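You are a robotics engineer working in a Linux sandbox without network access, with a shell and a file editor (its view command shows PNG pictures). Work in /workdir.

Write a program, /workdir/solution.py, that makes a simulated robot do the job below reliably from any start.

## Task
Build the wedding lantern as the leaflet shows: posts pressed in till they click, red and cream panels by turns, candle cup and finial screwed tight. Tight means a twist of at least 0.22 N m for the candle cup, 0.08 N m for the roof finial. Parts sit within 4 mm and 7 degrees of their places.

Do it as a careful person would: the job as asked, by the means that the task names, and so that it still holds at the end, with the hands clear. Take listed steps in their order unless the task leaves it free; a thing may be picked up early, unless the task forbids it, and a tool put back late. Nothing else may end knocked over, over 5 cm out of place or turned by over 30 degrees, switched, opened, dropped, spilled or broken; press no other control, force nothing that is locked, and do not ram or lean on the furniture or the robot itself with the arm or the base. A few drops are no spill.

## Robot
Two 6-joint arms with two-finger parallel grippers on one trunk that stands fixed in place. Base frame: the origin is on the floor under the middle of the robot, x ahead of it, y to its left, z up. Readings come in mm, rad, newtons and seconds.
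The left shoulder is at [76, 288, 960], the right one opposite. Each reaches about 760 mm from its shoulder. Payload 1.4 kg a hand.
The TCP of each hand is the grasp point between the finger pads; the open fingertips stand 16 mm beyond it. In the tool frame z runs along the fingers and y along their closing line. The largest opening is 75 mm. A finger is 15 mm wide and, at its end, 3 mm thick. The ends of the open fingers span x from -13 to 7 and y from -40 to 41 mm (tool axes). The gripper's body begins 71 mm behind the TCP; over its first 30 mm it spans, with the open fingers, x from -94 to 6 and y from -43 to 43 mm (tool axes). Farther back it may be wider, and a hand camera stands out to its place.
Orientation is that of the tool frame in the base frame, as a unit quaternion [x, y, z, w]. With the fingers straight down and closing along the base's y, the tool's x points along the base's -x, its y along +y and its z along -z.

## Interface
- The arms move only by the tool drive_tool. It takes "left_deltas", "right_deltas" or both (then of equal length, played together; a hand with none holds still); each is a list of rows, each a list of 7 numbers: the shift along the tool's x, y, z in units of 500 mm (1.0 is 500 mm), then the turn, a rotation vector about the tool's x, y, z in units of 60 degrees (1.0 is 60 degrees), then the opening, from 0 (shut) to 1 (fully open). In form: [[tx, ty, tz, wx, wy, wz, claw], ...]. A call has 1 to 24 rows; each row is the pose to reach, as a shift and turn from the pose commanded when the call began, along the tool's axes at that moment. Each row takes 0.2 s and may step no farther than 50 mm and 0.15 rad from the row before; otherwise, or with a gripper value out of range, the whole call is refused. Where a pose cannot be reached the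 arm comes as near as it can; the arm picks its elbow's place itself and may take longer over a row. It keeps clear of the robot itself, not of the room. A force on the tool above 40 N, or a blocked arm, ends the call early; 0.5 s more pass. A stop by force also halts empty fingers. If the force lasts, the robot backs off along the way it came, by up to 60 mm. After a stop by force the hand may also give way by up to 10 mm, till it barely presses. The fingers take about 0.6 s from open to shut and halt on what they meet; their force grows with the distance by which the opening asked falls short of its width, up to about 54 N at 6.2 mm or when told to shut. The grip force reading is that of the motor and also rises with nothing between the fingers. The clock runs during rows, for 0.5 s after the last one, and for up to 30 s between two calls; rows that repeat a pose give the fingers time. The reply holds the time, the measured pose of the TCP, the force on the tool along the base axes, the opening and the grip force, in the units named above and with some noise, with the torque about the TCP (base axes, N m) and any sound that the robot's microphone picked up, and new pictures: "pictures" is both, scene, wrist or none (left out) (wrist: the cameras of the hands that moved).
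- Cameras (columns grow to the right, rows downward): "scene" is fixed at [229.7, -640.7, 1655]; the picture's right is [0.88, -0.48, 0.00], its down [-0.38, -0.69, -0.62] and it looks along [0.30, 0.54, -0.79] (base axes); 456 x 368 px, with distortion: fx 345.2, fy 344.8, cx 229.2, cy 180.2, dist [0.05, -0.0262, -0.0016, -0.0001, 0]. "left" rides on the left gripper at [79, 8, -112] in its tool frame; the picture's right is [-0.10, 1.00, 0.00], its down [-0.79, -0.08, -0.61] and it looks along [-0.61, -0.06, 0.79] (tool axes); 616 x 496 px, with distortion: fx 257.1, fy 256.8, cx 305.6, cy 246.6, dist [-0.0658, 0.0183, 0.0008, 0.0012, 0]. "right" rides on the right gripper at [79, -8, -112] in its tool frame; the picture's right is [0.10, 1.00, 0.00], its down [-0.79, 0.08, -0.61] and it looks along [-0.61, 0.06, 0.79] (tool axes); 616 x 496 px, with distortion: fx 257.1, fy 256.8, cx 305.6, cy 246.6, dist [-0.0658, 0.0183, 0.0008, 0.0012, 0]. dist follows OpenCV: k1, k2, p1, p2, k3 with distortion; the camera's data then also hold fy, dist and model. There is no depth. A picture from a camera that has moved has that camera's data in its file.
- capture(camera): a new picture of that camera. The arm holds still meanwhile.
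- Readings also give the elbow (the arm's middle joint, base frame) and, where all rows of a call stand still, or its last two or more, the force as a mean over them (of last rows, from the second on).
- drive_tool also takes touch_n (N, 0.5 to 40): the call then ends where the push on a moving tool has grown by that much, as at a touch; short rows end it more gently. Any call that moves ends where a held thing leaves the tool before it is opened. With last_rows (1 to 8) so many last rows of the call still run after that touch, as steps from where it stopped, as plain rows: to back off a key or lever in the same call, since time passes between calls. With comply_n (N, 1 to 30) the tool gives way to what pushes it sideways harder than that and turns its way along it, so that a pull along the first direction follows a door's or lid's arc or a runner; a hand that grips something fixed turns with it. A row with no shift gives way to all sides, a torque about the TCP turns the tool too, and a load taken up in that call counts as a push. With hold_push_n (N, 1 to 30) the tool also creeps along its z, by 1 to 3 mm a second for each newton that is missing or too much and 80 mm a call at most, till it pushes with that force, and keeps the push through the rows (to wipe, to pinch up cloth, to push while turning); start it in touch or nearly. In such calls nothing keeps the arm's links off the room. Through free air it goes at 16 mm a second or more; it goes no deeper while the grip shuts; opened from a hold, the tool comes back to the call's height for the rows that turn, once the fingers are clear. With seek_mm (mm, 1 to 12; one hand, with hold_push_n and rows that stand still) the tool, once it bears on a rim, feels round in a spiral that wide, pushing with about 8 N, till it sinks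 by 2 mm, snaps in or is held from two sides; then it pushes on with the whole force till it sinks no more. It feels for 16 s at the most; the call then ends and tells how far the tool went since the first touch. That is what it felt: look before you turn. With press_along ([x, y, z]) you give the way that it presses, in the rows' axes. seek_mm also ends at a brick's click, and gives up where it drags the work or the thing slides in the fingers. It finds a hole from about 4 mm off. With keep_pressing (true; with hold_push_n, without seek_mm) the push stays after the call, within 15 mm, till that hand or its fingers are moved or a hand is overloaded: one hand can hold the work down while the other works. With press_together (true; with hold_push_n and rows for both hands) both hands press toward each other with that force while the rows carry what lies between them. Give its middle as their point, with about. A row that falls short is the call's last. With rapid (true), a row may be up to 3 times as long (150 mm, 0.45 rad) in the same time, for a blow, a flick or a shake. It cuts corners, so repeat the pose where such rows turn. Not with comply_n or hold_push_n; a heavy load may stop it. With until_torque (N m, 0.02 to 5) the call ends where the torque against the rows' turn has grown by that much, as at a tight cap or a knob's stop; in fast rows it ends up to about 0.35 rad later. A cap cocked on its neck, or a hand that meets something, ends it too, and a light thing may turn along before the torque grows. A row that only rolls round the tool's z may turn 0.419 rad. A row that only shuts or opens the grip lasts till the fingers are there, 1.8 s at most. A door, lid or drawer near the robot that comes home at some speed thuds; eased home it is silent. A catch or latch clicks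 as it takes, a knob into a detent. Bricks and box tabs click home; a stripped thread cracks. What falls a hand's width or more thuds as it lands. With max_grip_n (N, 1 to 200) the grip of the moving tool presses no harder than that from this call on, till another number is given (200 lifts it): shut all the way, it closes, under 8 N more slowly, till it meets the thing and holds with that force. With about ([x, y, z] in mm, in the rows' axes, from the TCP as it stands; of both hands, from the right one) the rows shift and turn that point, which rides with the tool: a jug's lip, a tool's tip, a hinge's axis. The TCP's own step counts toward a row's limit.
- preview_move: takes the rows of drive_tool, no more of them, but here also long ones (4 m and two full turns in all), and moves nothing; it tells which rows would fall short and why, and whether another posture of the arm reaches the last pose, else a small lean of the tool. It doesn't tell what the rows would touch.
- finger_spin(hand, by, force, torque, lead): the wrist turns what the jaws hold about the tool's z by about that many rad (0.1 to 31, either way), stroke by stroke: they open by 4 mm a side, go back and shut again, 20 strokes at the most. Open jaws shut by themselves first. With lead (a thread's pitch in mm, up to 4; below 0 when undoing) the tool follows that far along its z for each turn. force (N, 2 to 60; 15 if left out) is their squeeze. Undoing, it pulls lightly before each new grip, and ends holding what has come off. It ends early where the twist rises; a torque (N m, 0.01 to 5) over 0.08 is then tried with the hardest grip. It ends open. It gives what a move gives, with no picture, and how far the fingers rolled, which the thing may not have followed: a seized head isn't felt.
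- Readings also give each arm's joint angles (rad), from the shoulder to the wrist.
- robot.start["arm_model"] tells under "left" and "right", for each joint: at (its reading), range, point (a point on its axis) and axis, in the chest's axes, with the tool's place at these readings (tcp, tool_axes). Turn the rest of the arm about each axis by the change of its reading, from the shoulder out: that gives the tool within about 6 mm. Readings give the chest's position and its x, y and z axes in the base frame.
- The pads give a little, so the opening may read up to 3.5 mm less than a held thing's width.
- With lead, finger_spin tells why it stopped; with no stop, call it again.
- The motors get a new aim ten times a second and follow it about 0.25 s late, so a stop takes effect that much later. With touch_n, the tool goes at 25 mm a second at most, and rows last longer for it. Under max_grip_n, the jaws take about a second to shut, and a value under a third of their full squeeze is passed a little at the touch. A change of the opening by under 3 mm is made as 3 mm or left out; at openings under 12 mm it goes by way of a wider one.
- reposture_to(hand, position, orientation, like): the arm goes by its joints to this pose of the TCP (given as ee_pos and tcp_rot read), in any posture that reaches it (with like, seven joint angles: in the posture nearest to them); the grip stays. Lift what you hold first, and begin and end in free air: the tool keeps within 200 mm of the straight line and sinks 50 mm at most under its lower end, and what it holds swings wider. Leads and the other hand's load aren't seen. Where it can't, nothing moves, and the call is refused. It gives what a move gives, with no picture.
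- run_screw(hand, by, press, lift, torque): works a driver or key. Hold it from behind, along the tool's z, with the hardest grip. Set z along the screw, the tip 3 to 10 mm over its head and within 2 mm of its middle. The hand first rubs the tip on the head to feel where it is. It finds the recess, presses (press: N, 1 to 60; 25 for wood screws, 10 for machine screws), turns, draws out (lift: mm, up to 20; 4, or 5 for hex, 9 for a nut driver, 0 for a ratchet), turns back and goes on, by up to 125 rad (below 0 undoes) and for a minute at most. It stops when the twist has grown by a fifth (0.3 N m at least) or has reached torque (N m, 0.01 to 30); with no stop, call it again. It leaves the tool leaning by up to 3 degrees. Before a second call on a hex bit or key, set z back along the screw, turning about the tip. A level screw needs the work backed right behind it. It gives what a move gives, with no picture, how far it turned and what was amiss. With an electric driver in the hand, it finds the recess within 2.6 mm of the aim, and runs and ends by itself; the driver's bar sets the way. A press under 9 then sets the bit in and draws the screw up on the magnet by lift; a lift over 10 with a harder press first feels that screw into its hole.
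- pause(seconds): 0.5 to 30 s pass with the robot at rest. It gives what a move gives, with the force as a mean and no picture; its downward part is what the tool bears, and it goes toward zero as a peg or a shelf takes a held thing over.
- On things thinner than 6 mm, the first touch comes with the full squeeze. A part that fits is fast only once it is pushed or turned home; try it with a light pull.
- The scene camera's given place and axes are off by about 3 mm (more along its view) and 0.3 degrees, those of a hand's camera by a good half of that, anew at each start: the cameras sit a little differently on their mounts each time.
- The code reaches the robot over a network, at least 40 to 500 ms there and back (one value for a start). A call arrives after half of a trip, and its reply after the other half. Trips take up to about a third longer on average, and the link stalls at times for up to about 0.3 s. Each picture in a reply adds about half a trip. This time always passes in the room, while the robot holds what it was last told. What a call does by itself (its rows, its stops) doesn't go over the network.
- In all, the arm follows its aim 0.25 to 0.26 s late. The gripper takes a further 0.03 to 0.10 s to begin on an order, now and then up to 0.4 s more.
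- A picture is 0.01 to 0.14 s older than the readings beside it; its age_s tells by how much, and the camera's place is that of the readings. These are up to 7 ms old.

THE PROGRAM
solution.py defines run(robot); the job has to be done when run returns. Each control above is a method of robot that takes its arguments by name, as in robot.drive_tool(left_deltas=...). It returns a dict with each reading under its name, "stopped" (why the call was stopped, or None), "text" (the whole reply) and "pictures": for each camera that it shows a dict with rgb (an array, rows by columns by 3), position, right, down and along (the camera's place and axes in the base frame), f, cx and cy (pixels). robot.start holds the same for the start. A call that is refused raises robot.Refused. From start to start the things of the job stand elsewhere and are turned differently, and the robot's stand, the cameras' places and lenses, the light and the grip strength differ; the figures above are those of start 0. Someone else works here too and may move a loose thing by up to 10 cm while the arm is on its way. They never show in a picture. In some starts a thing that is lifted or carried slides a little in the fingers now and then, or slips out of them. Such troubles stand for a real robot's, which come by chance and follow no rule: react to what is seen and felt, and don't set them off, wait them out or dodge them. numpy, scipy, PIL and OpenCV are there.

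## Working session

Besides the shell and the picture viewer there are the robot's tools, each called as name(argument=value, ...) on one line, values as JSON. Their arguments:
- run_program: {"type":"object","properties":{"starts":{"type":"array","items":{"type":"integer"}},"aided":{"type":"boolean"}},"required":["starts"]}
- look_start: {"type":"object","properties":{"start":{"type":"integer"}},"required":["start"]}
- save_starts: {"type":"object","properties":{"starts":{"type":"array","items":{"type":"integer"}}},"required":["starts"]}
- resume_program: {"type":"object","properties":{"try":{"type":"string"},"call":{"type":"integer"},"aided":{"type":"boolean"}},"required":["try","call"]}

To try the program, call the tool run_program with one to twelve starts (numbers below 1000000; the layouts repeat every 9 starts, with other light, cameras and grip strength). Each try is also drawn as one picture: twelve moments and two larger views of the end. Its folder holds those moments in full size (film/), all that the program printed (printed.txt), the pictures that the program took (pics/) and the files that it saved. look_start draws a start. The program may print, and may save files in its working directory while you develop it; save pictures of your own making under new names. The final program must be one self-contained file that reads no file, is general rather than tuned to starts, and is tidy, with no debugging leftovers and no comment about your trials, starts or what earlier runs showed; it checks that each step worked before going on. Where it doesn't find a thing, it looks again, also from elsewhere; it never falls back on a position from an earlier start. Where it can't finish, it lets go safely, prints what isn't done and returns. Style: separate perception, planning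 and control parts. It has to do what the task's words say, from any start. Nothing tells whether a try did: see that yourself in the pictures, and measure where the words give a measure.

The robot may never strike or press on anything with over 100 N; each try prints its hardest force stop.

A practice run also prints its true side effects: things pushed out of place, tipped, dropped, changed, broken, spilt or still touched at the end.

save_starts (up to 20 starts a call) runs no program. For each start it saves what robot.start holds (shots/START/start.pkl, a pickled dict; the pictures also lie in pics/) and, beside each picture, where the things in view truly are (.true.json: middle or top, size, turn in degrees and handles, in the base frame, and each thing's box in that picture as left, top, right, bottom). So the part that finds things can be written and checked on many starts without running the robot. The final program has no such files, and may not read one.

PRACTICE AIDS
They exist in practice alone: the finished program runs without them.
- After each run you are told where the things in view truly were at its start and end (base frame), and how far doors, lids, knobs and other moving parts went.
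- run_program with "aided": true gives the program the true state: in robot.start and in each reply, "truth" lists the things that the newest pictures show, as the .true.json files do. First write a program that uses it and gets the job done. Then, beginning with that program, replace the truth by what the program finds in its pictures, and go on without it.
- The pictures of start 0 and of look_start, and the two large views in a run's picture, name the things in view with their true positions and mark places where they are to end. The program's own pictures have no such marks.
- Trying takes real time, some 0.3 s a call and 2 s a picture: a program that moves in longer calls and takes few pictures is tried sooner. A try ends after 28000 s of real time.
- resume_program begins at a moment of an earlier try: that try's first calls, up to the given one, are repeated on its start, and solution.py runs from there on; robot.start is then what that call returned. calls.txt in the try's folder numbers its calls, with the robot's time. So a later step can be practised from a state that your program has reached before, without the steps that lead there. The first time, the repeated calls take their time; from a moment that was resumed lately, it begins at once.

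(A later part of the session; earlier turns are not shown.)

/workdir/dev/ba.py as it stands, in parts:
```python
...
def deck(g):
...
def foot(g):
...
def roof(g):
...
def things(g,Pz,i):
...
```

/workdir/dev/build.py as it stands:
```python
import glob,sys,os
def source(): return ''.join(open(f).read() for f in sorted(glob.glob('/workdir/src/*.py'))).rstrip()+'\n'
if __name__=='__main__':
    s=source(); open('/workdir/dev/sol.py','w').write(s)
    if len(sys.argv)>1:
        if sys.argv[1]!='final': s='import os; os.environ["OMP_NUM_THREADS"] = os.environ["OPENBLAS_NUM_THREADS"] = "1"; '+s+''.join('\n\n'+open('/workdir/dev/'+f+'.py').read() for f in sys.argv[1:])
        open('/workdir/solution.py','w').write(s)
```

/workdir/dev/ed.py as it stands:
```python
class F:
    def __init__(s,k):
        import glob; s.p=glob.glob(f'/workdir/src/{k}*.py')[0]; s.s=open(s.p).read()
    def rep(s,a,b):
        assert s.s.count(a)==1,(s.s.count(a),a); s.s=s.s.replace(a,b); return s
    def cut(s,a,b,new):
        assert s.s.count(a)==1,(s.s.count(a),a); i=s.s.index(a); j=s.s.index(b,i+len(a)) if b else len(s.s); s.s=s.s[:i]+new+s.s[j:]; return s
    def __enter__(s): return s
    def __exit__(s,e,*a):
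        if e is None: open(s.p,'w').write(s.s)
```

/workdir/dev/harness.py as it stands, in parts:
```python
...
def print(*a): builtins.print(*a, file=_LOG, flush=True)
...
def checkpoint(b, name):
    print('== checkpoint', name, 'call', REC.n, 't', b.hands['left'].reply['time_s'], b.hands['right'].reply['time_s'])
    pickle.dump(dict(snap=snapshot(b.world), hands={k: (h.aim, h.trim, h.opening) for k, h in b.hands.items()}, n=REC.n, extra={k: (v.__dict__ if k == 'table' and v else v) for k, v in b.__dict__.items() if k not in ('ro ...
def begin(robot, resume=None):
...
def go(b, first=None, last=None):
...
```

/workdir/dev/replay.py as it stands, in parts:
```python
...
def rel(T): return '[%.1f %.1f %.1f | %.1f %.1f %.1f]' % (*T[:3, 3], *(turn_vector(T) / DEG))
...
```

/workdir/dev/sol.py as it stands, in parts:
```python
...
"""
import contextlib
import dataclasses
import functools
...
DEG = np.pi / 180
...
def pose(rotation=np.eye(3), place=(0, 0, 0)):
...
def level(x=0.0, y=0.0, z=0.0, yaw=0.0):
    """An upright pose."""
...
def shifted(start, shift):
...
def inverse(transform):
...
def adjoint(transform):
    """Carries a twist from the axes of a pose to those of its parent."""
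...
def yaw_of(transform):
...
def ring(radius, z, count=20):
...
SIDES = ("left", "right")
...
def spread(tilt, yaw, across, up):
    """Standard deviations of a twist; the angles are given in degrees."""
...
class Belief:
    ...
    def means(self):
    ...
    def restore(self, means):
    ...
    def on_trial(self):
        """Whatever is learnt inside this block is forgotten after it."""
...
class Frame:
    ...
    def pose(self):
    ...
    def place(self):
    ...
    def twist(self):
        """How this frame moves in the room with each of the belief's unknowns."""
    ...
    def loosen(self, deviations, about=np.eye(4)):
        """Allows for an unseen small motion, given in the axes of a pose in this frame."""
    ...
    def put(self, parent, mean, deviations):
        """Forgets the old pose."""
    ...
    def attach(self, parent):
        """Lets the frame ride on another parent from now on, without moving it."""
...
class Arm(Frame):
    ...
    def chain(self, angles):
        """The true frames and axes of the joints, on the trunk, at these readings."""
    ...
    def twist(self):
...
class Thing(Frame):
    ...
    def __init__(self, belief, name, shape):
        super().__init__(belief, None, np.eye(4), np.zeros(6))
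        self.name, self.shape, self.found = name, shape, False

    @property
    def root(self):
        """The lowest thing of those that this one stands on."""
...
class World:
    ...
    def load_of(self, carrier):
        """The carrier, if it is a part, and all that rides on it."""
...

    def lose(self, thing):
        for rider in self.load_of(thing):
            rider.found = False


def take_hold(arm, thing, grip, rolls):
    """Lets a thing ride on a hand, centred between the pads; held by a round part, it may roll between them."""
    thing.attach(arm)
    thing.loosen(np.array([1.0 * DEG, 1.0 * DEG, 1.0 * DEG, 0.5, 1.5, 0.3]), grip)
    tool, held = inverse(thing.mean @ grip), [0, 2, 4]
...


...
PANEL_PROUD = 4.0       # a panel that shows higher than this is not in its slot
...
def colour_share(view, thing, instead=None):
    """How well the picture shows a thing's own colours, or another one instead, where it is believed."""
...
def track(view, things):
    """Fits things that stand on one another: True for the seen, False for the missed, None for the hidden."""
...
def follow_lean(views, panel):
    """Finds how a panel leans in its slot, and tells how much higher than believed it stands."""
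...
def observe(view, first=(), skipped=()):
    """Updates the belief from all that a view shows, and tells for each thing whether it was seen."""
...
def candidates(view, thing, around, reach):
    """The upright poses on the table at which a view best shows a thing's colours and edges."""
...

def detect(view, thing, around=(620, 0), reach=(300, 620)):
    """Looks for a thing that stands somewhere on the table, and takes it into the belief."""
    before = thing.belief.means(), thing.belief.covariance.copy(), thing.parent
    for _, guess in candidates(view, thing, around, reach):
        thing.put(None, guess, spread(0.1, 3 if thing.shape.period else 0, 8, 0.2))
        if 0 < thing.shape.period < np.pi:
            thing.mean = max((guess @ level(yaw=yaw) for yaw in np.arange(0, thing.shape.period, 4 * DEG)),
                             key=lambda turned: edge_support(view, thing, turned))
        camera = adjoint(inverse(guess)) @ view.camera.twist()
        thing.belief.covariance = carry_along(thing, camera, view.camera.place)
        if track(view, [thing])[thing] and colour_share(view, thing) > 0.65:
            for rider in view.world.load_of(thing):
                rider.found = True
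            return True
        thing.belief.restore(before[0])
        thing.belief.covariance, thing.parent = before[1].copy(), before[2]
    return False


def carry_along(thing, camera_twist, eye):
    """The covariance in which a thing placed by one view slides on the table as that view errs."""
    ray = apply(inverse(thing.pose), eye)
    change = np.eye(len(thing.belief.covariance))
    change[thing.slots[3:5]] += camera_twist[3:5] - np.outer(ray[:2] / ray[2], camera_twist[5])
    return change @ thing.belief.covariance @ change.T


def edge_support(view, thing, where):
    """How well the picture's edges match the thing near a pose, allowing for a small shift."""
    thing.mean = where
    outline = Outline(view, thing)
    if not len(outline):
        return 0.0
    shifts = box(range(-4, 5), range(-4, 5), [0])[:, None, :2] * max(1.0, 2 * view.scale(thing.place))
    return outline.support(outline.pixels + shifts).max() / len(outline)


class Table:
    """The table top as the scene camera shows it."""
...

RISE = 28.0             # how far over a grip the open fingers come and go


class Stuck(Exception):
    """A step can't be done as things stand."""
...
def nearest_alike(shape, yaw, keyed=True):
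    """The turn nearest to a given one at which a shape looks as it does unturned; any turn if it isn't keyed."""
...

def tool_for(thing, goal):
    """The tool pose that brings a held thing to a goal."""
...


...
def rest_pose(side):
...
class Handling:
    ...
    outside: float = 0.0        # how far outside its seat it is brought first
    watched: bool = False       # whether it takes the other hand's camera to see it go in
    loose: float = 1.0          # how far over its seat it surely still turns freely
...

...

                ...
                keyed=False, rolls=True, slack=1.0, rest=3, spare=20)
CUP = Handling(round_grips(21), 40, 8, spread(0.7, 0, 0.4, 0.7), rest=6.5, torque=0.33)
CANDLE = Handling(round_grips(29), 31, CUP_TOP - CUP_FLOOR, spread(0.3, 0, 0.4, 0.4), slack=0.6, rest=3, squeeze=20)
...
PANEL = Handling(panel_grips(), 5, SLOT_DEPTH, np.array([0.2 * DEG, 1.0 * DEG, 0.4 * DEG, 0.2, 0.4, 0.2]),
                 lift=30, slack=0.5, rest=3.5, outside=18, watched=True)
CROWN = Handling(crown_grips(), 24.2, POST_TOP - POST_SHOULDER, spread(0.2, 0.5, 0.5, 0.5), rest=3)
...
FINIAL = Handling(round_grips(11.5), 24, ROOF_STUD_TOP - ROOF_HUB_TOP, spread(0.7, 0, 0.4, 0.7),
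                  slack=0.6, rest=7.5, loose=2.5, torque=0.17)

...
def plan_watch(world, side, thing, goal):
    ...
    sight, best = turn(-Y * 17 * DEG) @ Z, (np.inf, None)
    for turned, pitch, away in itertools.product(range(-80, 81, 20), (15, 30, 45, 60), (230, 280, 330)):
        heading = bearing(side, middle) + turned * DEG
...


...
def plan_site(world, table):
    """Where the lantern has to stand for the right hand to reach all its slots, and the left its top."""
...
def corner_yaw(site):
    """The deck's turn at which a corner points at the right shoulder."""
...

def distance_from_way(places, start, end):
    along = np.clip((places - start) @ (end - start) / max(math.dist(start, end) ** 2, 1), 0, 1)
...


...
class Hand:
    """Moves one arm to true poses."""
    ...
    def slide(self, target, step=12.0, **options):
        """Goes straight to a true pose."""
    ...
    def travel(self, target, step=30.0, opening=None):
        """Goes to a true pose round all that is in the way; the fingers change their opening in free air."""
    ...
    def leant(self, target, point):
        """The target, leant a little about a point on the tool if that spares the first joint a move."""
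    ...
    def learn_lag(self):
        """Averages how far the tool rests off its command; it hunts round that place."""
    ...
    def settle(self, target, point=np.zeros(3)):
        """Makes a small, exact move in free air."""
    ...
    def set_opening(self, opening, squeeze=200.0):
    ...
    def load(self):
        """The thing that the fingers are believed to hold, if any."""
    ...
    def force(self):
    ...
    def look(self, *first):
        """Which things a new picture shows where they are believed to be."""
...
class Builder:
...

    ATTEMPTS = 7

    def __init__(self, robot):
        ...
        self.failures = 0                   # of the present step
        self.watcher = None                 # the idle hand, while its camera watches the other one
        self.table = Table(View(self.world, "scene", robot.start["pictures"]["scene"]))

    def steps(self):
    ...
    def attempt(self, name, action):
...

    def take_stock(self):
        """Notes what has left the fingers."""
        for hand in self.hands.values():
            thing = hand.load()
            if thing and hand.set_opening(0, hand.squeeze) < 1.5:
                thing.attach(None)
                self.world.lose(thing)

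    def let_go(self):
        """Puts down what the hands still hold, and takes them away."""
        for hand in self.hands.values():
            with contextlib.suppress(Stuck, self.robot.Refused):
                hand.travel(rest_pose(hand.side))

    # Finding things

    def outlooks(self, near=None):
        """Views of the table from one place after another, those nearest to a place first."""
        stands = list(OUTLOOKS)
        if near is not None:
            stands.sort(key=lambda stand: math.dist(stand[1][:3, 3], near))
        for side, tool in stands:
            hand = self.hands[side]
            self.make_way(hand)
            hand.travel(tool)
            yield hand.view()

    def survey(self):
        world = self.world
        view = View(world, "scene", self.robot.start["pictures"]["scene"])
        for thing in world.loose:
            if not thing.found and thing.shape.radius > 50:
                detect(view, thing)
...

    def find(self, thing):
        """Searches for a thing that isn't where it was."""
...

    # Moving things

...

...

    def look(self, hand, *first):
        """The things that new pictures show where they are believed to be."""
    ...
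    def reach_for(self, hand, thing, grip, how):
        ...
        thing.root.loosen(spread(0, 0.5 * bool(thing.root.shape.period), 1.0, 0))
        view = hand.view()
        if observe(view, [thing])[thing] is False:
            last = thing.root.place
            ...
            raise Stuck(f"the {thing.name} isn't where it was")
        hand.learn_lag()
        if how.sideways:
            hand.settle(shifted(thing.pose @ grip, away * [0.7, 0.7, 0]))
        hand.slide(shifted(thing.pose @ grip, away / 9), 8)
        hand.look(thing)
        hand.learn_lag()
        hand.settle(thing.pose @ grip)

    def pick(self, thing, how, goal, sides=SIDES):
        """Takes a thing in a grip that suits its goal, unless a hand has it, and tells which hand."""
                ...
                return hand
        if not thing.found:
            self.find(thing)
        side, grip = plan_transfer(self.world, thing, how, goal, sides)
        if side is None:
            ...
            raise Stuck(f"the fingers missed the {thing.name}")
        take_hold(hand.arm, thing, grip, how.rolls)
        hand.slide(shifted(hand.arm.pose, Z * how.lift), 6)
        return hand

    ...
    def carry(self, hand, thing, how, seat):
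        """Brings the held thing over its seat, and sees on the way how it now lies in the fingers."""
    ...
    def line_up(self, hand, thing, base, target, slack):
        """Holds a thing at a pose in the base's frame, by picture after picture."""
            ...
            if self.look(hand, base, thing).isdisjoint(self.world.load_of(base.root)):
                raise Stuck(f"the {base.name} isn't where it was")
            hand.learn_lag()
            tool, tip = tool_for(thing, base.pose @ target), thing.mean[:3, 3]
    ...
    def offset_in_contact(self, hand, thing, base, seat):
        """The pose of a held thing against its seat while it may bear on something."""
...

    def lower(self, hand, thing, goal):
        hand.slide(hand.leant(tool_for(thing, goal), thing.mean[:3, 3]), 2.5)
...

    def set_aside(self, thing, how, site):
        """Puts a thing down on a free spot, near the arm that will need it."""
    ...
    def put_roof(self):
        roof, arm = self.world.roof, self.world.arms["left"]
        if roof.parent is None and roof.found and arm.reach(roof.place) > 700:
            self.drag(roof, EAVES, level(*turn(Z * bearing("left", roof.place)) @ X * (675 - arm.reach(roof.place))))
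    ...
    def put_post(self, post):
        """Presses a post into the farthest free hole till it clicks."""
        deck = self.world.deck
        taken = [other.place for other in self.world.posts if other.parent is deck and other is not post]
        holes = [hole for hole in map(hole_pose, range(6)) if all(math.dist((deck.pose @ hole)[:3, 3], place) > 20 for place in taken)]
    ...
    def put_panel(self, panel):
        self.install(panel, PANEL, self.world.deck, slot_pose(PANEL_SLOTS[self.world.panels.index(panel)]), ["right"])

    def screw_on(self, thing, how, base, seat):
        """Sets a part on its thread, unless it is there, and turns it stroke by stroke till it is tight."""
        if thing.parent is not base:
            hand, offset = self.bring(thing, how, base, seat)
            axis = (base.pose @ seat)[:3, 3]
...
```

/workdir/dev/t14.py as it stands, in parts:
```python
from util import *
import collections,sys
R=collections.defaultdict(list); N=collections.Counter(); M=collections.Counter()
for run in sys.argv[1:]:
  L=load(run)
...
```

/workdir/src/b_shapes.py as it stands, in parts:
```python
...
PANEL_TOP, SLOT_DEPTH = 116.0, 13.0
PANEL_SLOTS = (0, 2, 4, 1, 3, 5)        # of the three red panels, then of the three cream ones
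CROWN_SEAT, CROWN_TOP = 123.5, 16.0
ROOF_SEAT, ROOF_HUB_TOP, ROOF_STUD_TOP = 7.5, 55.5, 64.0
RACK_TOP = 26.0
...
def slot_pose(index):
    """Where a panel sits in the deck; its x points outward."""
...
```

```bash
cd /workdir; rm -rf src_bak6; cp -r src src_bak6; cd dev; python3 - <<'EOF'
from ed import F
with F('a') as f:
    f.rep("import contextlib\n", "import collections\nimport contextlib\n")
with F('b') as f:
    f.rep("PANEL_SLOTS = (0, 2, 4, 1, 3, 5)        # of the three red panels, then of the three cream ones\n", "")
with F('c') as f:
    f.rep('''        self.name, self.shape, self.found = name, shape, False
''', '''        self.name, self.shape, self.found = name, shape, False
        self.haunts = {}                    # its poses on the things that it has stood on or is meant for
''')
    f.rep('''    def lose(self, thing):
        for rider in self.load_of(thing):
            rider.found = False
''', '''    def mark(self, thing, found):
        for rider in self.load_of(thing):
            rider.found = found

    def lose(self, thing):
        if not isinstance(thing.parent, Arm):
            thing.haunts[thing.parent] = thing.mean
        thing.attach(None)
        self.mark(thing, False)
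''')
    f.rep('''    thing.attach(arm)
''', '''    thing.haunts[thing.parent] = thing.mean
    thing.attach(arm)
''')
with F('d') as f:
    f.cut('def detect(view', 'def carry_along', '''def detect(view, thing, around=(620, 0), reach=(300, 620)):
    """Looks for a thing that stands somewhere on the table, and takes it into the belief."""
    period = thing.shape.period
    for _, guess in candidates(view, thing, around, reach):
        if 0 < period < np.pi:
            with thing.belief.on_trial():
                guess = max((guess @ level(yaw=yaw) for yaw in np.arange(0, period, 4 * DEG)),
                            key=lambda turned: edge_support(view, thing, turned))
        if confirm(view, [thing], None, guess, spread(0.1, 3 if period else 0, 8, 0.2)):
            return True
    return False


def recognise(view, thing):
    """Looks for a thing, with all that stands on it, in its seats and round its last place on the table."""
    group = sorted(view.world.load_of(thing), key=lambda rider: rider is not thing)
    return any(confirm(view, group, parent, mean, spread(1, 1, 1, 1) if parent else spread(0.1, 1, 45, 0.2))
               for parent, mean in thing.haunts.items())


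def confirm(view, things, parent, mean, deviations):
    """Takes the first of these things into the belief if a view shows it, or the others on it, near a pose."""
    world, thing = view.world, things[0]
    before = world.belief.means(), world.belief.covariance.copy(), thing.parent
    thing.put(parent, mean, deviations)
    if parent is None:
        world.belief.covariance = carry_along(thing, adjoint(inverse(mean)) @ view.camera.twist(), view.camera.place)
    for other in things:
        other.found = True
    shares = [colour_share(view, other) for other, seen in track(view, things).items() if seen]
    world.mark(thing, bool(shares) and np.mean(shares) > 0.65)
    if not thing.found:
        world.belief.restore(before[0])
        world.belief.covariance, thing.parent = before[1:]
    return thing.found


''')
with F('e') as f:
    f.rep('''RISE = 28.0             # how far over a grip the open fingers come and go
''', '''RISE = 28.0             # how far over a grip the open fingers come and go
SEARCH = np.r_[np.zeros((2, 3)), ring(0.9, 0, 4), ring(1.7, 0, 6)]      # aims round a seat, try after try
''')
    f.rep('''    watched: bool = False ''', '''    ahead: float = 0.0          # how far ahead of its seat it is aimed
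    watched: bool = False ''')
    f.rep("rest=6.5, torque=0.33", "rest=6.8, torque=0.33")
    f.rep("lift=30, slack=0.5, rest=3.5, outside=18, watched=True", "lift=30, slack=0.5, outside=18, ahead=0.5, watched=True")
    f.rep("slack=0.6, rest=7.5, loose=2.5", "slack=0.6, rest=11, loose=2.5")
    f.rep("(230, 280, 330))", "(230, 280, 330, 400))")
    f.rep('''def distance_from_way(''', '''def plan_slots(deck):
    """The slots of the three red panels and of the three cream ones between them."""
    far_corner = round((corner_yaw(deck.place) - yaw_of(deck.pose)) / (np.pi / 3))
    return [slot_pose(far_corner + step) for step in (-1, -3, 1, -2, 0, 2)]


def distance_from_way(''')
    f.rep('''def tool_for(thing, goal):''', '''def sits(thing, base, seat):
    return thing.parent is base and math.dist(thing.mean[:3, 3], seat[:3, 3]) < 3.5


def tool_for(thing, goal):''')
with F('g') as f:
    f.rep("ATTEMPTS = 7", "ATTEMPTS = 12")
    f.rep('''        self.watcher = None                 #''', '''        self.refusals = collections.Counter()   # how often each part hasn't gone in
        self.handlings = {}                 # how each part has been taken
        self.watcher = None                 #''')
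    f.cut('    def take_stock(self):', '    # Finding things', '''    def take_stock(self):
        """Notes what has left the fingers, and lets go of what they were only turning or sliding."""
        for hand in self.hands.values():
            if hand.opening == 0:
                width = hand.set_opening(0, hand.squeeze)
                if hand.load() and width < 1.5:
                    self.world.lose(hand.load())
                if not hand.load():
                    hand.set_opening(width + 16)

    def let_go(self):
        """Puts down what the hands still hold, and takes them away."""
        for hand in self.hands.values():
            self.attempt(f"emptying the {hand.side} hand", lambda: hand.load() and self.put_back(hand.load()))
        for hand in self.hands.values():
            self.attempt(f"taking the {hand.side} hand away", lambda: hand.travel(rest_pose(hand.side)))

    def put_back(self, thing):
        how, home = self.handlings[thing], thing.haunts.get(self.world.rack)
        if home is None or self.failures > 3:
            self.set_aside(thing, how, self.world.foot.place)
        else:
            self.refusals[thing] = self.failures
            self.install(thing, dataclasses.replace(how, depth=RACK_TOP - home[2, 3], outside=0), self.world.rack, home)

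''')
    f.cut('    def find(self, thing):', '    # Moving things', '''    def find(self, *things):
        """Searches for those of these things that aren't where they were, first from where the hands are."""
        for thing in things:
            if not thing.found:
                self.search(thing.root)

    def search(self, thing):
        last, stands_alone = thing.place, self.world.load_of(thing) == [thing] and thing in self.world.loose
        hands = sorted(self.hands.values(), key=lambda hand: math.dist(hand.arm.place, last))
        for view in itertools.chain([hands[0].view()], self.outlooks(last)):
            observe(view)
            if stands_alone and (detect(view, thing, last, (160, 160)) or detect(view, thing)) or recognise(view, thing):
                return
        raise Stuck(f"the {thing.name} isn't found")

    def expect(self, thing, seen):
        """Gives up the place of a thing that doesn't show, or of the lowest one under it if none of them does."""
        if thing not in seen:
            lost = thing.root if seen.isdisjoint(self.world.load_of(thing.root)) else thing
            self.world.lose(lost)
            raise Stuck(f"the {lost.name} isn't where it was")

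''')
    f.cut('''        view = hand.view()
        if observe(view, [thing])[thing] is False:''', '''        hand.learn_lag()
        if how.sideways''', '''        self.check(hand, thing)
''')
    f.rep('''        hand.look(thing)
        hand.learn_lag()
        hand.settle(thing.pose @ grip)''', '''        hand.look(thing)
        hand.learn_lag()
        hand.settle(thing.pose @ grip)''')
    f.cut('''    def expect(self''', '    # Moving things', '''    def give_up(self, thing):
        self.world.lose(thing)
        raise Stuck(f"the {thing.name} isn't where it was")

    def check(self, hand, thing):
        """Makes sure that a thing, and what it stands on, is still there."""
        seen = hand.look(thing)
        if seen.get(thing) is False:
            self.give_up(thing if any(map(seen.get, self.world.load_of(thing.root))) else thing.root)

''')
    f.rep('''        if not thing.found:
            self.find(thing)
        side, grip''', '''        self.find(thing)
        side, grip''')
    f.rep('''                raise Stuck(f"the {base.name} isn't where it was")
''', '''                self.give_up(base.root)
''')
    f.cut('    def lower(self', '    def set_aside', '''    def lower(self, hand, thing, how, base, seat):
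        """Lets a lined-up thing down stage by stage, and tells its pose against the seat."""
        height = how.depth - 6
        while True:
            hand.slide(hand.leant(tool_for(thing, base.pose @ seat @ level(z=height)), thing.mean[:3, 3]), 2.5)
            offset = self.offset_in_contact(hand, thing, base, seat)
            if offset[2, 3] <= how.rest and height <= how.rest - 3.5:
                return offset
            if offset[2, 3] - height > 8 or hand.force()[2] > 8.5:
                self.refusals[thing] += 1
                raise Stuck(f"the {thing.name} doesn't go in")
            height = min(how.rest - 4.5, height - 3) if offset[2, 3] < how.depth - 3 else height - 4

    def insert(self, hand, thing, how, base, seat):
        """Lets a held thing into its seat, and tells its pose against the seat."""
        forward = (base.pose @ seat)[:3, :3].T @ np.cross(hand.arm.pose[:3, 1], Z)
        aim = seat @ level(*(forward * how.ahead + SEARCH[self.refusals[thing] % len(SEARCH)]))
        hover = aim @ level(z=how.depth + 4)
        approach = [hover @ level(how.outside * share, 0, 2) for share in (1, 0.5) if how.outside]
        try:
            for count, target in enumerate(approach + [hover]):
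                if count:
                    hand.settle(tool_for(thing, base.pose @ target), thing.mean[:3, 3])
                self.line_up(hand, thing, base, target, how.slack if target is hover else 1.5)
            return self.lower(hand, thing, how, base, aim)
        except Stuck:
            hand.trim = np.eye(4)
            hand.slide(shifted(hand.arm.pose, Z * max((base.pose @ hover)[2, 3] + 4 - thing.place[2], 0)), 3)
            hand.slide(shifted(hand.arm.pose, (base.pose @ seat)[:3, 0] * how.outside), 4)
            raise

    def bring(self, thing, how, base, seat, sides=SIDES):
        """Takes a thing into its seat; tells the hand that still holds it, and its pose against the seat."""
        self.find(base)
        hand = self.pick(thing, how, base.pose @ seat, sides)
        self.carry(hand, thing, how, base.pose @ seat)
        hand.said, thing.haunts[base] = "", seat
        return hand, self.insert(hand, thing, how, base, seat)

    def release(self, hand, thing, how, base, where):
        """Lets go of a thing in its seat, and sees that it stays there."""
        thing.put(base, where, how.play)
        base.root.loosen(spread(0, 0.2, 0.3, 0))
        hand.set_opening(how.opening)
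        hand.slide(shifted(hand.arm.pose, Z * RISE), 8)
        views = self.views(hand)
        for view in views:
            observe(view, [base], skipped=[thing])
        if thing in self.world.panels:
            height = follow_lean(views, thing)
            print("     placed", height, rel(inverse(where) @ thing.mean))
            if height > PANEL_PROUD:
                thing.loosen(spread(1, 2, 2, 1))
                raise Stuck(f"the {thing.name} stands proud")
        if [track(view, [thing])[thing] for view in views].count(False) == len(views) and "snap" not in hand.said:
            self.give_up(thing)

    def install(self, thing, how, base, seat, sides=SIDES):
        self.find(base, thing)
        if not sits(thing, base, seat):
            hand, offset = self.bring(thing, how, base, seat, sides)
            self.release(hand, thing, how, base, seat @ level(yaw=nearest_alike(thing.shape, yaw_of(offset), how.keyed)))

''')
    f.rep('''        take_hold(hand.arm, thing, grip, how.rolls)
''', '''        take_hold(hand.arm, thing, grip, how.rolls)
        self.handlings[thing] = how
''')
    f.rep('''        self.install(panel, PANEL, self.world.deck, slot_pose(PANEL_SLOTS[self.world.panels.index(panel)]), ["right"])''',
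          '''        deck = self.world.deck
        self.install(panel, PANEL, deck, plan_slots(deck)[self.world.panels.index(panel)], ["right"])''')
    f.rep('''        if thing.parent is not base:
            hand, offset''', '''        self.find(base, thing)
        if thing.parent is not base:
            hand, offset''')
    f.rep('''        world = self.world
        site = plan_site(world, self.table)
''', '''        world = self.world
        self.find(*world.loose)
        site = plan_site(world, self.table)
''')
    f.rep('''        if roof.parent is None and roof.found and arm''', '''        self.find(roof)
        if roof.parent is None and arm''')
EOF
cat mock.py; sed -n 1,60p replay.py
```

```text
"""planning-only dry run: the belief is the truth"""
import os; os.environ['OMP_NUM_THREADS']=os.environ['OPENBLAS_NUM_THREADS']='1'
from util import *
import sys,traceback,builtins
class Refused(Exception): pass
class Mock:
    Refused=Refused
    def __init__(s,start):
        s.start=start; s.t=0; s.n=0; s.pics=0; s.tool={k:pose(Rotation.from_quat(start[k+'_tcp_rot']).as_matrix(),start[k+'_ee_pos']) for k in SIDES}; s.width={k:75. for k in SIDES}; s.least=9; s.minel=9
    def note(s,k,q): s.minel=min(s.minel,q[2]/DEG)
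    def reply(s,text='',mom=0):
        s.n+=1; r=dict(stopped=None,text=text+'snap',time_s=s.t,pictures={})
        for k in SIDES:
            q=joint_angles(k,s.tool[k]); r.update({k+'_ee_pos':s.tool[k][:3,3],k+'_tcp_rot':Rotation.from_matrix(s.tool[k][:3,:3]).as_quat(),k+'_width':s.width[k],k+'_joint angles':np.insert(q,2,0),k+'_moment':[0,0,mom],k+'_wrist_force':[0,0,0]})
        return r
    def reposture_to(s,**a): s.t+=1; return s.reply()
    def drive_tool(s,pictures=None,**a):
        mom=0; w=s.b.world
        for k in SIDES:
            rows=a.get(k+'_deltas')
            if not rows: continue
            T0=s.tool[k]; s.t+=.2*len(rows)+.8
            for row in rows:
                T=T0@pose(turn(np.array(row[3:6])*60*DEG),np.array(row[:3])*500); m=joint_margin(joint_angles(k,T)); s.least=min(s.least,m)
                if m<-.03: return s.reply('out of reach')
                s.note(k,joint_angles(k,T)); arm=w.arms[k]; pad=apply(arm.bodies(joint_angles(k,T))[0][1],PAD)
                hows={w.deck:DECK,w.cup:CUP,w.candle:CANDLE,w.crown:CROWN,w.roof:ROOF,w.finial:FINIAL,**{p:POST for p in w.posts},**{p:PANEL for p in w.panels}}
                near=min(hows,key=lambda t:abs(np.linalg.norm(apply(inverse(t.pose),pad)-Z*hows[t].height)-52*(t is w.crown))) if row[6]==0 else None
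                if near and s.width[k]<=hows[near].width and hows[near].torque and isinstance(near.parent,Thing):
                    seat=HUB_TOP if near is w.cup else ROOF_HUB_TOP; near.mean=near.mean.copy()
                    near.mean[2,3]+=turn_vector(T@inverse(s.tool[k]))[2]/2/np.pi*1.25
                    if near.mean[2,3]<=seat: near.mean[2,3]=seat; mom=1.5
                new=hows[near].width-1 if near else row[6]*75
                if abs(new-s.width[k])>3: s.t+=.7
                s.width[k]=new; s.tool[k]=T
        return s.reply(mom=mom)
class V:
    def __init__(s,h): s.world=h.world; s.name=h.side; s.camera=h.world.cameras[h.side]
def view(h,*a): h.drive([h.aim]); h.robot.pics+=1; return V(h)
def patch(verbose):
    sol.Hand.view=view; sol.rel=rel
    sol.observe=lambda v,first=(),skipped=():{t:True for t in v.world.known()}
    sol.track=lambda v,ts:{t:True for t in ts}
    sol.follow_slip=lambda *a:True; sol.follow_lean=lambda *a:0.
    sol.detect=lambda *a,**k:True
    sol.print=(lambda *a:print(*a)) if verbose else (lambda *a:None if str(a[0]).startswith(' ') and 'stroke' not in a[0] else print('    !',*a))
    def off(self,hand,thing,base,seat):
        o=inverse(base.pose@seat)@thing.pose
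        if thing.name in('candle cup','finial'): o[2,3]=5
        return o
    sol.Builder.offset_in_contact=off
    if os.path.exists('mock_more.py'): exec(open('mock_more.py').read(),globals())
def make(i,cp=None):
    if cp:
        c=pickle.load(open('/workdir/runs/%s.pkl'%cp,'rb')); r=Mock(c['start']); b=r.b=Builder(r); restore(b.world,c['snap'])
        for k,h in b.hands.items(): r.tool[k]=h.aim=h.arm.reading; h.opening=c['hands'][k][2]; r.width[k]=h.arm.width
        return b
    rg=np.random.default_rng(i); s,tr=shot(i%18); r=Mock(s); b=r.b=Builder(r); w=b.world; L=layout(i%18)
    sh=rg.normal(size=2)*4
    for t,u in zip(w.loose,L.loose): t.put(None,shifted(u.pose,[*sh,0]),np.zeros(6))
    for t in w.things: t.found=True
    w.belief.frames[0].mean=pose(turn(np.array([0,-.7,0])*DEG+rg.normal(size=3)*.3*DEG),np.r_[14+sh[0],sh[1],-1]+rg.normal(size=3)*[3,3,2])
    for a in w.arms.values(): a.mean[:6]=np.clip(rg.normal(size=6),-2,2)*np.array([1.2,1,1,3,2,2.5])*DEG; a.mean[7:10]=np.array([.4,0,.8])*DEG
    return b
def play(b,first=None,trace=False):
    steps=b.steps(); names=[n for n,_ in steps]; t0=time.process_time(); out=[]
    for n,a in steps[names.index(first) if first else 0:]:
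        t=b.robot.t
        if trace:
            try: a()
            except Stuck: traceback.print_exc(); return
        elif not b.attempt(n,a): print('  FAILED',n); break
        out.append("%.0f/%.0f"%(b.robot.t-t,b.robot.minel)); b.robot.minel=99
    else: b.let_go()
    print('  t %.0f calls %d pics %d cpu %.0f least %.2f'%(b.robot.t,b.robot.n,b.robot.pics,time.process_time()-t0,b.robot.least),' '.join(out),flush=True)
if __name__=='__main__':
    patch(False)
    for i in map(int,sys.argv[1:]): print(i); play(make(i))
from util import *
import re,sys
def rel(T): return '[%.1f %.1f %.1f | %.1f %.1f %.1f]' % (*T[:3, 3], *(turn_vector(T) / DEG))
sol.rel=rel
def steps(L):
    out={}
    for l in open(L['dir']+'/log.txt'):
        if l.startswith('STEP'): cur=out[l[5:].strip()]=[]
        elif out: cur.append(l.rstrip())
    return out
def seat_of(w,t):
    if t in w.panels: c=[w.deck.pose@slot_pose(i) for i in range(6)]
    elif t in w.posts: c=[w.deck.pose@hole_pose(i) for i in range(6)]
    else: c=[{w.candle:w.cup.pose@level(z=CUP_FLOOR),w.cup:w.deck.pose@level(z=HUB_TOP),w.deck:w.foot.pose@level(z=FOOT_TOP),w.crown:w.deck.pose@level(z=CROWN_SEAT),w.roof:w.crown.pose@level(z=ROOF_SEAT),w.finial:w.roof.pose@level(z=ROOF_HUB_TOP)}[t]]
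    return min(c,key=lambda T:math.dist(T[:3,3],t.place))
def off(w,t):
    T=inverse(seat_of(w,t))@t.pose; T=T@level(yaw=-nearest_alike(t.shape,yaw_of(T)))
    J=t.twist_against(w.deck); return rel(T)+' sd '+str(np.sqrt(np.diag(J@w.belief.covariance@J.T))[3:])
def replay(L,name,verbose=False,hook=None):
    lines=steps(L)[name]; w=L['w']; t=[t for t in w.things if t.name==name.replace('the ','')][0]; pend=[]; pos=None; last=''
    for l in lines:
        m=re.match(r'  look #(\d+)',l)
        if m: pend.append(int(m[1])); continue
        kind=l.split()[0]
        if kind not in('held','miss','offset'):
            if re.match(r'[a-z][a-z0-9 ]*: ',l): print('      !',l.split(': ')[1])
            continue
        if pos is None:
            pend=[n for n in pend if L['by'][n].get('skipped')]; restore(w,L['by'][pend[0]]['snap']); w.belief.covariance=w.belief.covariance.astype(float); pos=pend[-1]
            if hook: hook(w)
        for k in range(pos,pend[-1]): w.read(L['calls'][k][2])
        pos=pend[-1]; views=[View(w,L['by'][n]['name'],L['by'][n]['pic']) for n in pend]; ns=pend; pend=[]
        if kind=='held':
            for v in views: observe(v,skipped=[t])
            follow_slip(views,t)
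            if verbose: print('   held',ns,rel(t.mean),'old',l)
        elif kind=='miss':
            allow_for_slip(t,0.05 if t.shape.thin.any() else .5)
            for v in views: observe(v,[w.deck,t])
            last='   hover %s %s   old %s'%(ns,off(w,t),l[15:60])
            if verbose: print(last); last=''
        else:
            if last: print(last); last=''
            with w.belief.on_trial():
                t.parent.allow_for_contact(); allow_for_slip(t,1.5)
                for v in views: observe(v,[w.deck,t])
                print('      in',ns,off(w,t),'  old',l[12:])
        if verbose and set(ns)&set(SHOW):
            for n,v in zip(ns,views):
                im=overlay(v,scale=2.2,gamma=.6); c=np.array([615,495])-v.pixels(apply(t.pose,t.shape.middle)); x0,y0,x1,y1=(np.maximum([c[0]-110,c[1]-110,c[0]+110,c[1]+110],0)*2.2).astype(int); IMS.append(label(im[y0:y1,x0:x1].copy(),n))
SHOW=[];IMS=[]
def hook(w):
    for p in w.panels:
        if p.parent is w.deck: p.loosen(np.array([.2*DEG,1.5*DEG,.4*DEG,.2,.5,.2]))
if __name__=='__main__':
    L=load(sys.argv[1]); SHOW+=[int(x) for x in sys.argv[3:]]
    for s in steps(L):
        if sys.argv[2] in s: print(s); replay(L,s,len(sys.argv)>3,hook)
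    if IMS: grid(IMS,4)
```

```bash
cd /workdir/dev; grep -c "missed after release" ../runs/024_*/log.txt; python3 build.py; export OMP_NUM_THREADS=1; (timeout 500 python3 mock.py 1 > /tmp/m1.txt 2>&1 &) ; timeout 500 python3 mock.py 4; cat /tmp/m1.txt; df -h /workdir | tail -1; du -sh ../runs
```

```text
../runs/024_start1/log.txt:0
../runs/024_start2/log.txt:0
../runs/024_start3/log.txt:0
../runs/024_start4/log.txt:0
../runs/024_start5/log.txt:0
../runs/024_start6/log.txt:0
../runs/024_start7/log.txt:0
../runs/024_start8/log.txt:0
../runs/024_start9/log.txt:0
4
    !    stroke right 95 25
    !    stroke right 110 10
    !    stroke right 110 25
  t 1362 calls 761 pics 190 cpu 25 least 0.09 20/9 33/54 238/36 30/56 64/55 19/64 33/46 34/36 31/50 37/52 37/57 40/49 51/35 51/62 60/44 49/64 56/35 60/59 45/58 43/49 327/52
1
    !    stroke left 80 60
    !    stroke right 110 10
    !    stroke right 110 30
  t 1404 calls 791 pics 196 cpu 24 least 0.13 19/9 40/45 281/37 39/58 50/58 20/52 32/48 28/49 34/40 32/54 36/58 40/57 53/35 51/55 65/33 48/64 55/37 60/56 47/67 42/51 326/50
/dev/vda        252G  5.2G   76G   7% /
3.7G	../runs
```

```bash
cd /workdir/dev; cat util.py show.py t13.py
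```

```text
from sol import *
import sol,pickle,json,time
np.set_printoptions(precision=2, suppress=True, linewidth=200)
def shot(i):
    s=pickle.load(open(f'/workdir/shots/{i}/start.pkl','rb')); tr={}
    for c in('scene','left','right'):
        for t in json.load(open(f'/workdir/shots/{i}/pics/000_{c}.true.json'))['things']: tr[(t['name'],tuple(t['centre']))]=t
    return s,list(tr.values())
NAMES={'lantern deck':'deck','lantern roof':'roof','lantern crown':'crown','candle cup':'cup','battery candle':'candle'}
def truth_poses(tr):
    o={NAMES[t['name']]:level(*t['centre'][:2],740,t['yaw']*DEG) for t in tr if t['name'] in NAMES}
    P=[t for t in tr if t['name']=='wedding panel']
    if len(P)==3: o['rack']=level(*np.mean([t['centre'][:2] for t in P],0),740,P[0]['yaw']*DEG)@level(81,27)
    return o
def overlay(v,things=None,scale=2,crop=None,gamma=.8):
    im=(255*(np.clip(v.rgb[...,::-1],0,255)/255.)**gamma).astype(np.uint8); im=cv2.resize(im,None,fx=scale,fy=scale,interpolation=cv2.INTER_CUBIC); al=[]
    for t in things or v.world.known():
        o=Outline(v,t)
        if not len(o): continue
        o.search(2); ok=((np.abs(o.misses())<.8)&(o.strengths>3.5)).any(1); al.append(o.pixels)
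        for p,k in zip(o.pixels,ok): cv2.circle(im,tuple(np.round(((p+.5)*scale-.5)*16).astype(int).tolist()),14,(0,255,0) if k else (255,0,255),-1,cv2.LINE_AA,4)
    if crop is not None and al:
        al=np.vstack(al); a=np.maximum((al.min(0)-crop)*scale,0).astype(int); b=((al.max(0)+crop)*scale).astype(int); im=im[a[1]:b[1],a[0]:b[0]]
    return im if v.name=='scene' else im[::-1,::-1].copy()
def grid(ims,cols=3,out='a'):
    h=max(i.shape[0] for i in ims); w=max(i.shape[1] for i in ims)
    ims=[np.pad(i,((0,h-i.shape[0]),(0,w-i.shape[1]),(0,0))) for i in ims]
    while len(ims)%cols: ims.append(np.zeros_like(ims[0]))
    cv2.imwrite(f'/workdir/view/{out}.png',np.vstack([np.hstack(ims[i:i+cols]) for i in range(0,len(ims),cols)]))
FOOT=[(599,-68),(618,-72),(567,-82),(572,-97),(569,-97),(606,-150),(603,-55),(585,-45),(583,10)]
FIN=[(506,-158),(492,-100),(423,-119),(506,-190),(440,-129),(483,-169),(550,-177),(438,-85),(560,-101)]
def layout(i):
    s,tr=shot(i); w=World(s); tp=truth_poses(tr); tp['foot']=level(*FOOT[i%9],740); tp['finial']=level(*FIN[i%9],740)
    for n,T in tp.items(): getattr(w,n).put(None,T,np.zeros(6))
    for t in w.things: t.found=True
    for a in w.arms.values(): a.mean[:6]=np.array([0,-1.5,.5,3.4,0,0])*DEG; a.mean[18]=13
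    return w
def hp(side,T):
    y=T[:3,1]; h=np.arctan2(-y[0],y[1]); return 'h%+.0f p%.0f'%(wrap(h-bearing(side,T[:3,3]))/DEG, np.arctan2(T[:3,2]@[np.cos(h),np.sin(h),0],-T[2,2])/DEG)
import glob
_h=open('/workdir/dev/harness.py').read(); exec(_h[_h.index('def snapshot'):_h.index('_observe, _view')])
class Lazy:
    def __init__(s,d): s.d=d
    def __iter__(s): return iter(sorted(int(f[-8:-4]) for f in glob.glob(s.d+'/looks/*.pkl')))
    def __getitem__(s,n):
        l=pickle.load(open(s.d+'/looks/%04d.pkl'%n,'rb')); l['pic']['rgb']=cv2.imdecode(l['pic']['rgb'],1); return l
def load(run):
    d=glob.glob('/workdir/runs/%03d_*'%run) if isinstance(run,int) else glob.glob('/workdir/runs/%03d_start%s'%(int(run.split('.')[0]),run.split('.')[1] if '.' in run else '*'))
    L=pickle.load(open((glob.glob(d[0]+'/log.pkl')+glob.glob(d[0]+'/cp_*.pkl'))[0],'rb')); L['w']=World(L['start']); L['by']={l['n']:l for l in L['looks']} if 'looks' in L else Lazy(d[0]); L['dir']=d[0]; return L
def at(L,n,redo=True):
    l=L['by'][n]; w=L['w']; restore(w,l['snap']); w.belief.covariance=w.belief.covariance.astype(float); v=View(w,l['name'],l['pic'])
    v.first=[t for nm in l.get('first',[]) for t in w.things if t.name==nm]
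    if redo: v.seen=observe(v,v.first)
    elif 'after' in l: w.belief.restore([np.r_[m, f.mean[len(m):]] if m.ndim == 1 else m for f, m in zip(w.belief.frames, l['after'])])
    return v
def label(im,s): cv2.putText(im,str(s),(3,14),0,.5,(0,255,255),1); return im
def rect(v,T,w,z0,z1,s=8,step=5,g=.6):
    e=apply(inverse(T),v.camera.place); d=unit(np.r_[-e[:2],0]); e=np.cross(d,Z)
    a=np.arange(-w,w,1/s); z=np.arange(z1,z0,-1/s); P=apply(T,a[None,:,None]*e+z[:,None,None]*Z)
    im=cv2.remap(v.rgb,v.pixels(P).astype(np.float32),None,cv2.INTER_CUBIC)[...,::-1]; im=(255*(np.clip(im,0,255)/255.)**g).astype(np.uint8).copy()
    for k in range(int(np.ceil(z0/step)*step),int(z1),step):
        y=int((z1-k)*s); cv2.line(im,(0,y),(10,y),(0,255,255)); cv2.putText(im,str(k),(12,y+4),0,.35,(0,0,255))
    for k in range(-int(w/step)*step,int(w),step):
        x=int((k+w)*s); cv2.line(im,(x,im.shape[0]-10),(x,im.shape[0]),(0,255,255)); cv2.line(im,(x,0),(x,8),(0,255,255))
    return im
from util import *
import argparse
a=argparse.ArgumentParser(); a.add_argument('run'); a.add_argument('n',nargs='+',type=int); a.add_argument('-c',type=int,default=2); a.add_argument('-s',type=float,default=1.25); a.add_argument('-k',type=int,nargs=4); a.add_argument('-r',action='store_true'); a.add_argument('-p',action='store_true'); a.add_argument('-z'); a.add_argument('-w',type=int,default=100); a.add_argument('-g',type=float,default=.8)
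a=a.parse_args(); L=load(a.run); ims=[]
for n in a.n:
    v=at(L,n,a.r)
    if a.r: print(n,{t.name:s for t,s in v.seen.items() if s is not None})
    if a.p: Outline.__len__=lambda s:0
    im=overlay(v,scale=a.s,gamma=a.g); k=a.k
    if a.z:
        nm,_,z=a.z.partition('@'); t=[t for t in v.world.things if t.name.startswith(nm)][0]; c=v.pixels(apply(t.pose,t.shape.middle if not z else Z*float(z)))
        if v.name!='scene': c=np.array([615,495])-c
        k=np.maximum([c[0]-a.w,c[1]-a.w,c[0]+a.w,c[1]+a.w],0)
    if k is not None: x0,y0,x1,y1=(np.array(k)*a.s).astype(int); im=im[y0:y1,x0:x1].copy()
    ims.append(label(im,n))
grid(ims,a.c)
from util import *
import sys
for s in sys.argv[2:]:
    L=load(sys.argv[1]+'.'+s); last={}; print('==',s)
    for k,(c,a,r) in enumerate([(0,0,L['start'])]+L['calls']):
        for t in r.get('truth') or []:
            n=t['name']
            if any(x in n for x in('crown','roof','finial','rack','foot','candle','deck')):
                p=np.array(t['centre'])
                if n in last and np.linalg.norm(p-last[n][1])>6 and abs(p[2]-last[n][1][2])<2 and p[2]<780: print(n,'#%d t%.0f'%(last[n][0],last[n][3]),last[n][1],last[n][2],'-> #%d t%.0f'%(k,r['time_s']),p,t['yaw'])
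                last[n]=k,p,t['yaw'],r['time_s']
    if s==sys.argv[2]: print(list(last))
```

```bash
cd /workdir/dev; sed -i "s/'eyes', 'watcher')/'eyes', 'watcher', 'refusals', 'handlings')/" harness.py; cat > x.py <<'EOF'
def script(robot):
    b = begin(robot); w = b.world
    b.ATTEMPTS = 8
    if go(b):
        FINIAL.torque = 0.45; b.ATTEMPTS = 1; print('RAMP')
        _w = Hand.wind
        Hand.wind = lambda s, t, q: _w(s, t[:8], q) or True
        b.attempt(*b.steps()[-1])
    b.ATTEMPTS = 6; print('STEP end')
    b.let_go()
EOF
python3 build.py harness x; rm -rf ../runs/0[01]*/looks ../runs/0[01]*/pics; du -sh ../runs
```

```text
3.7G	../runs
```

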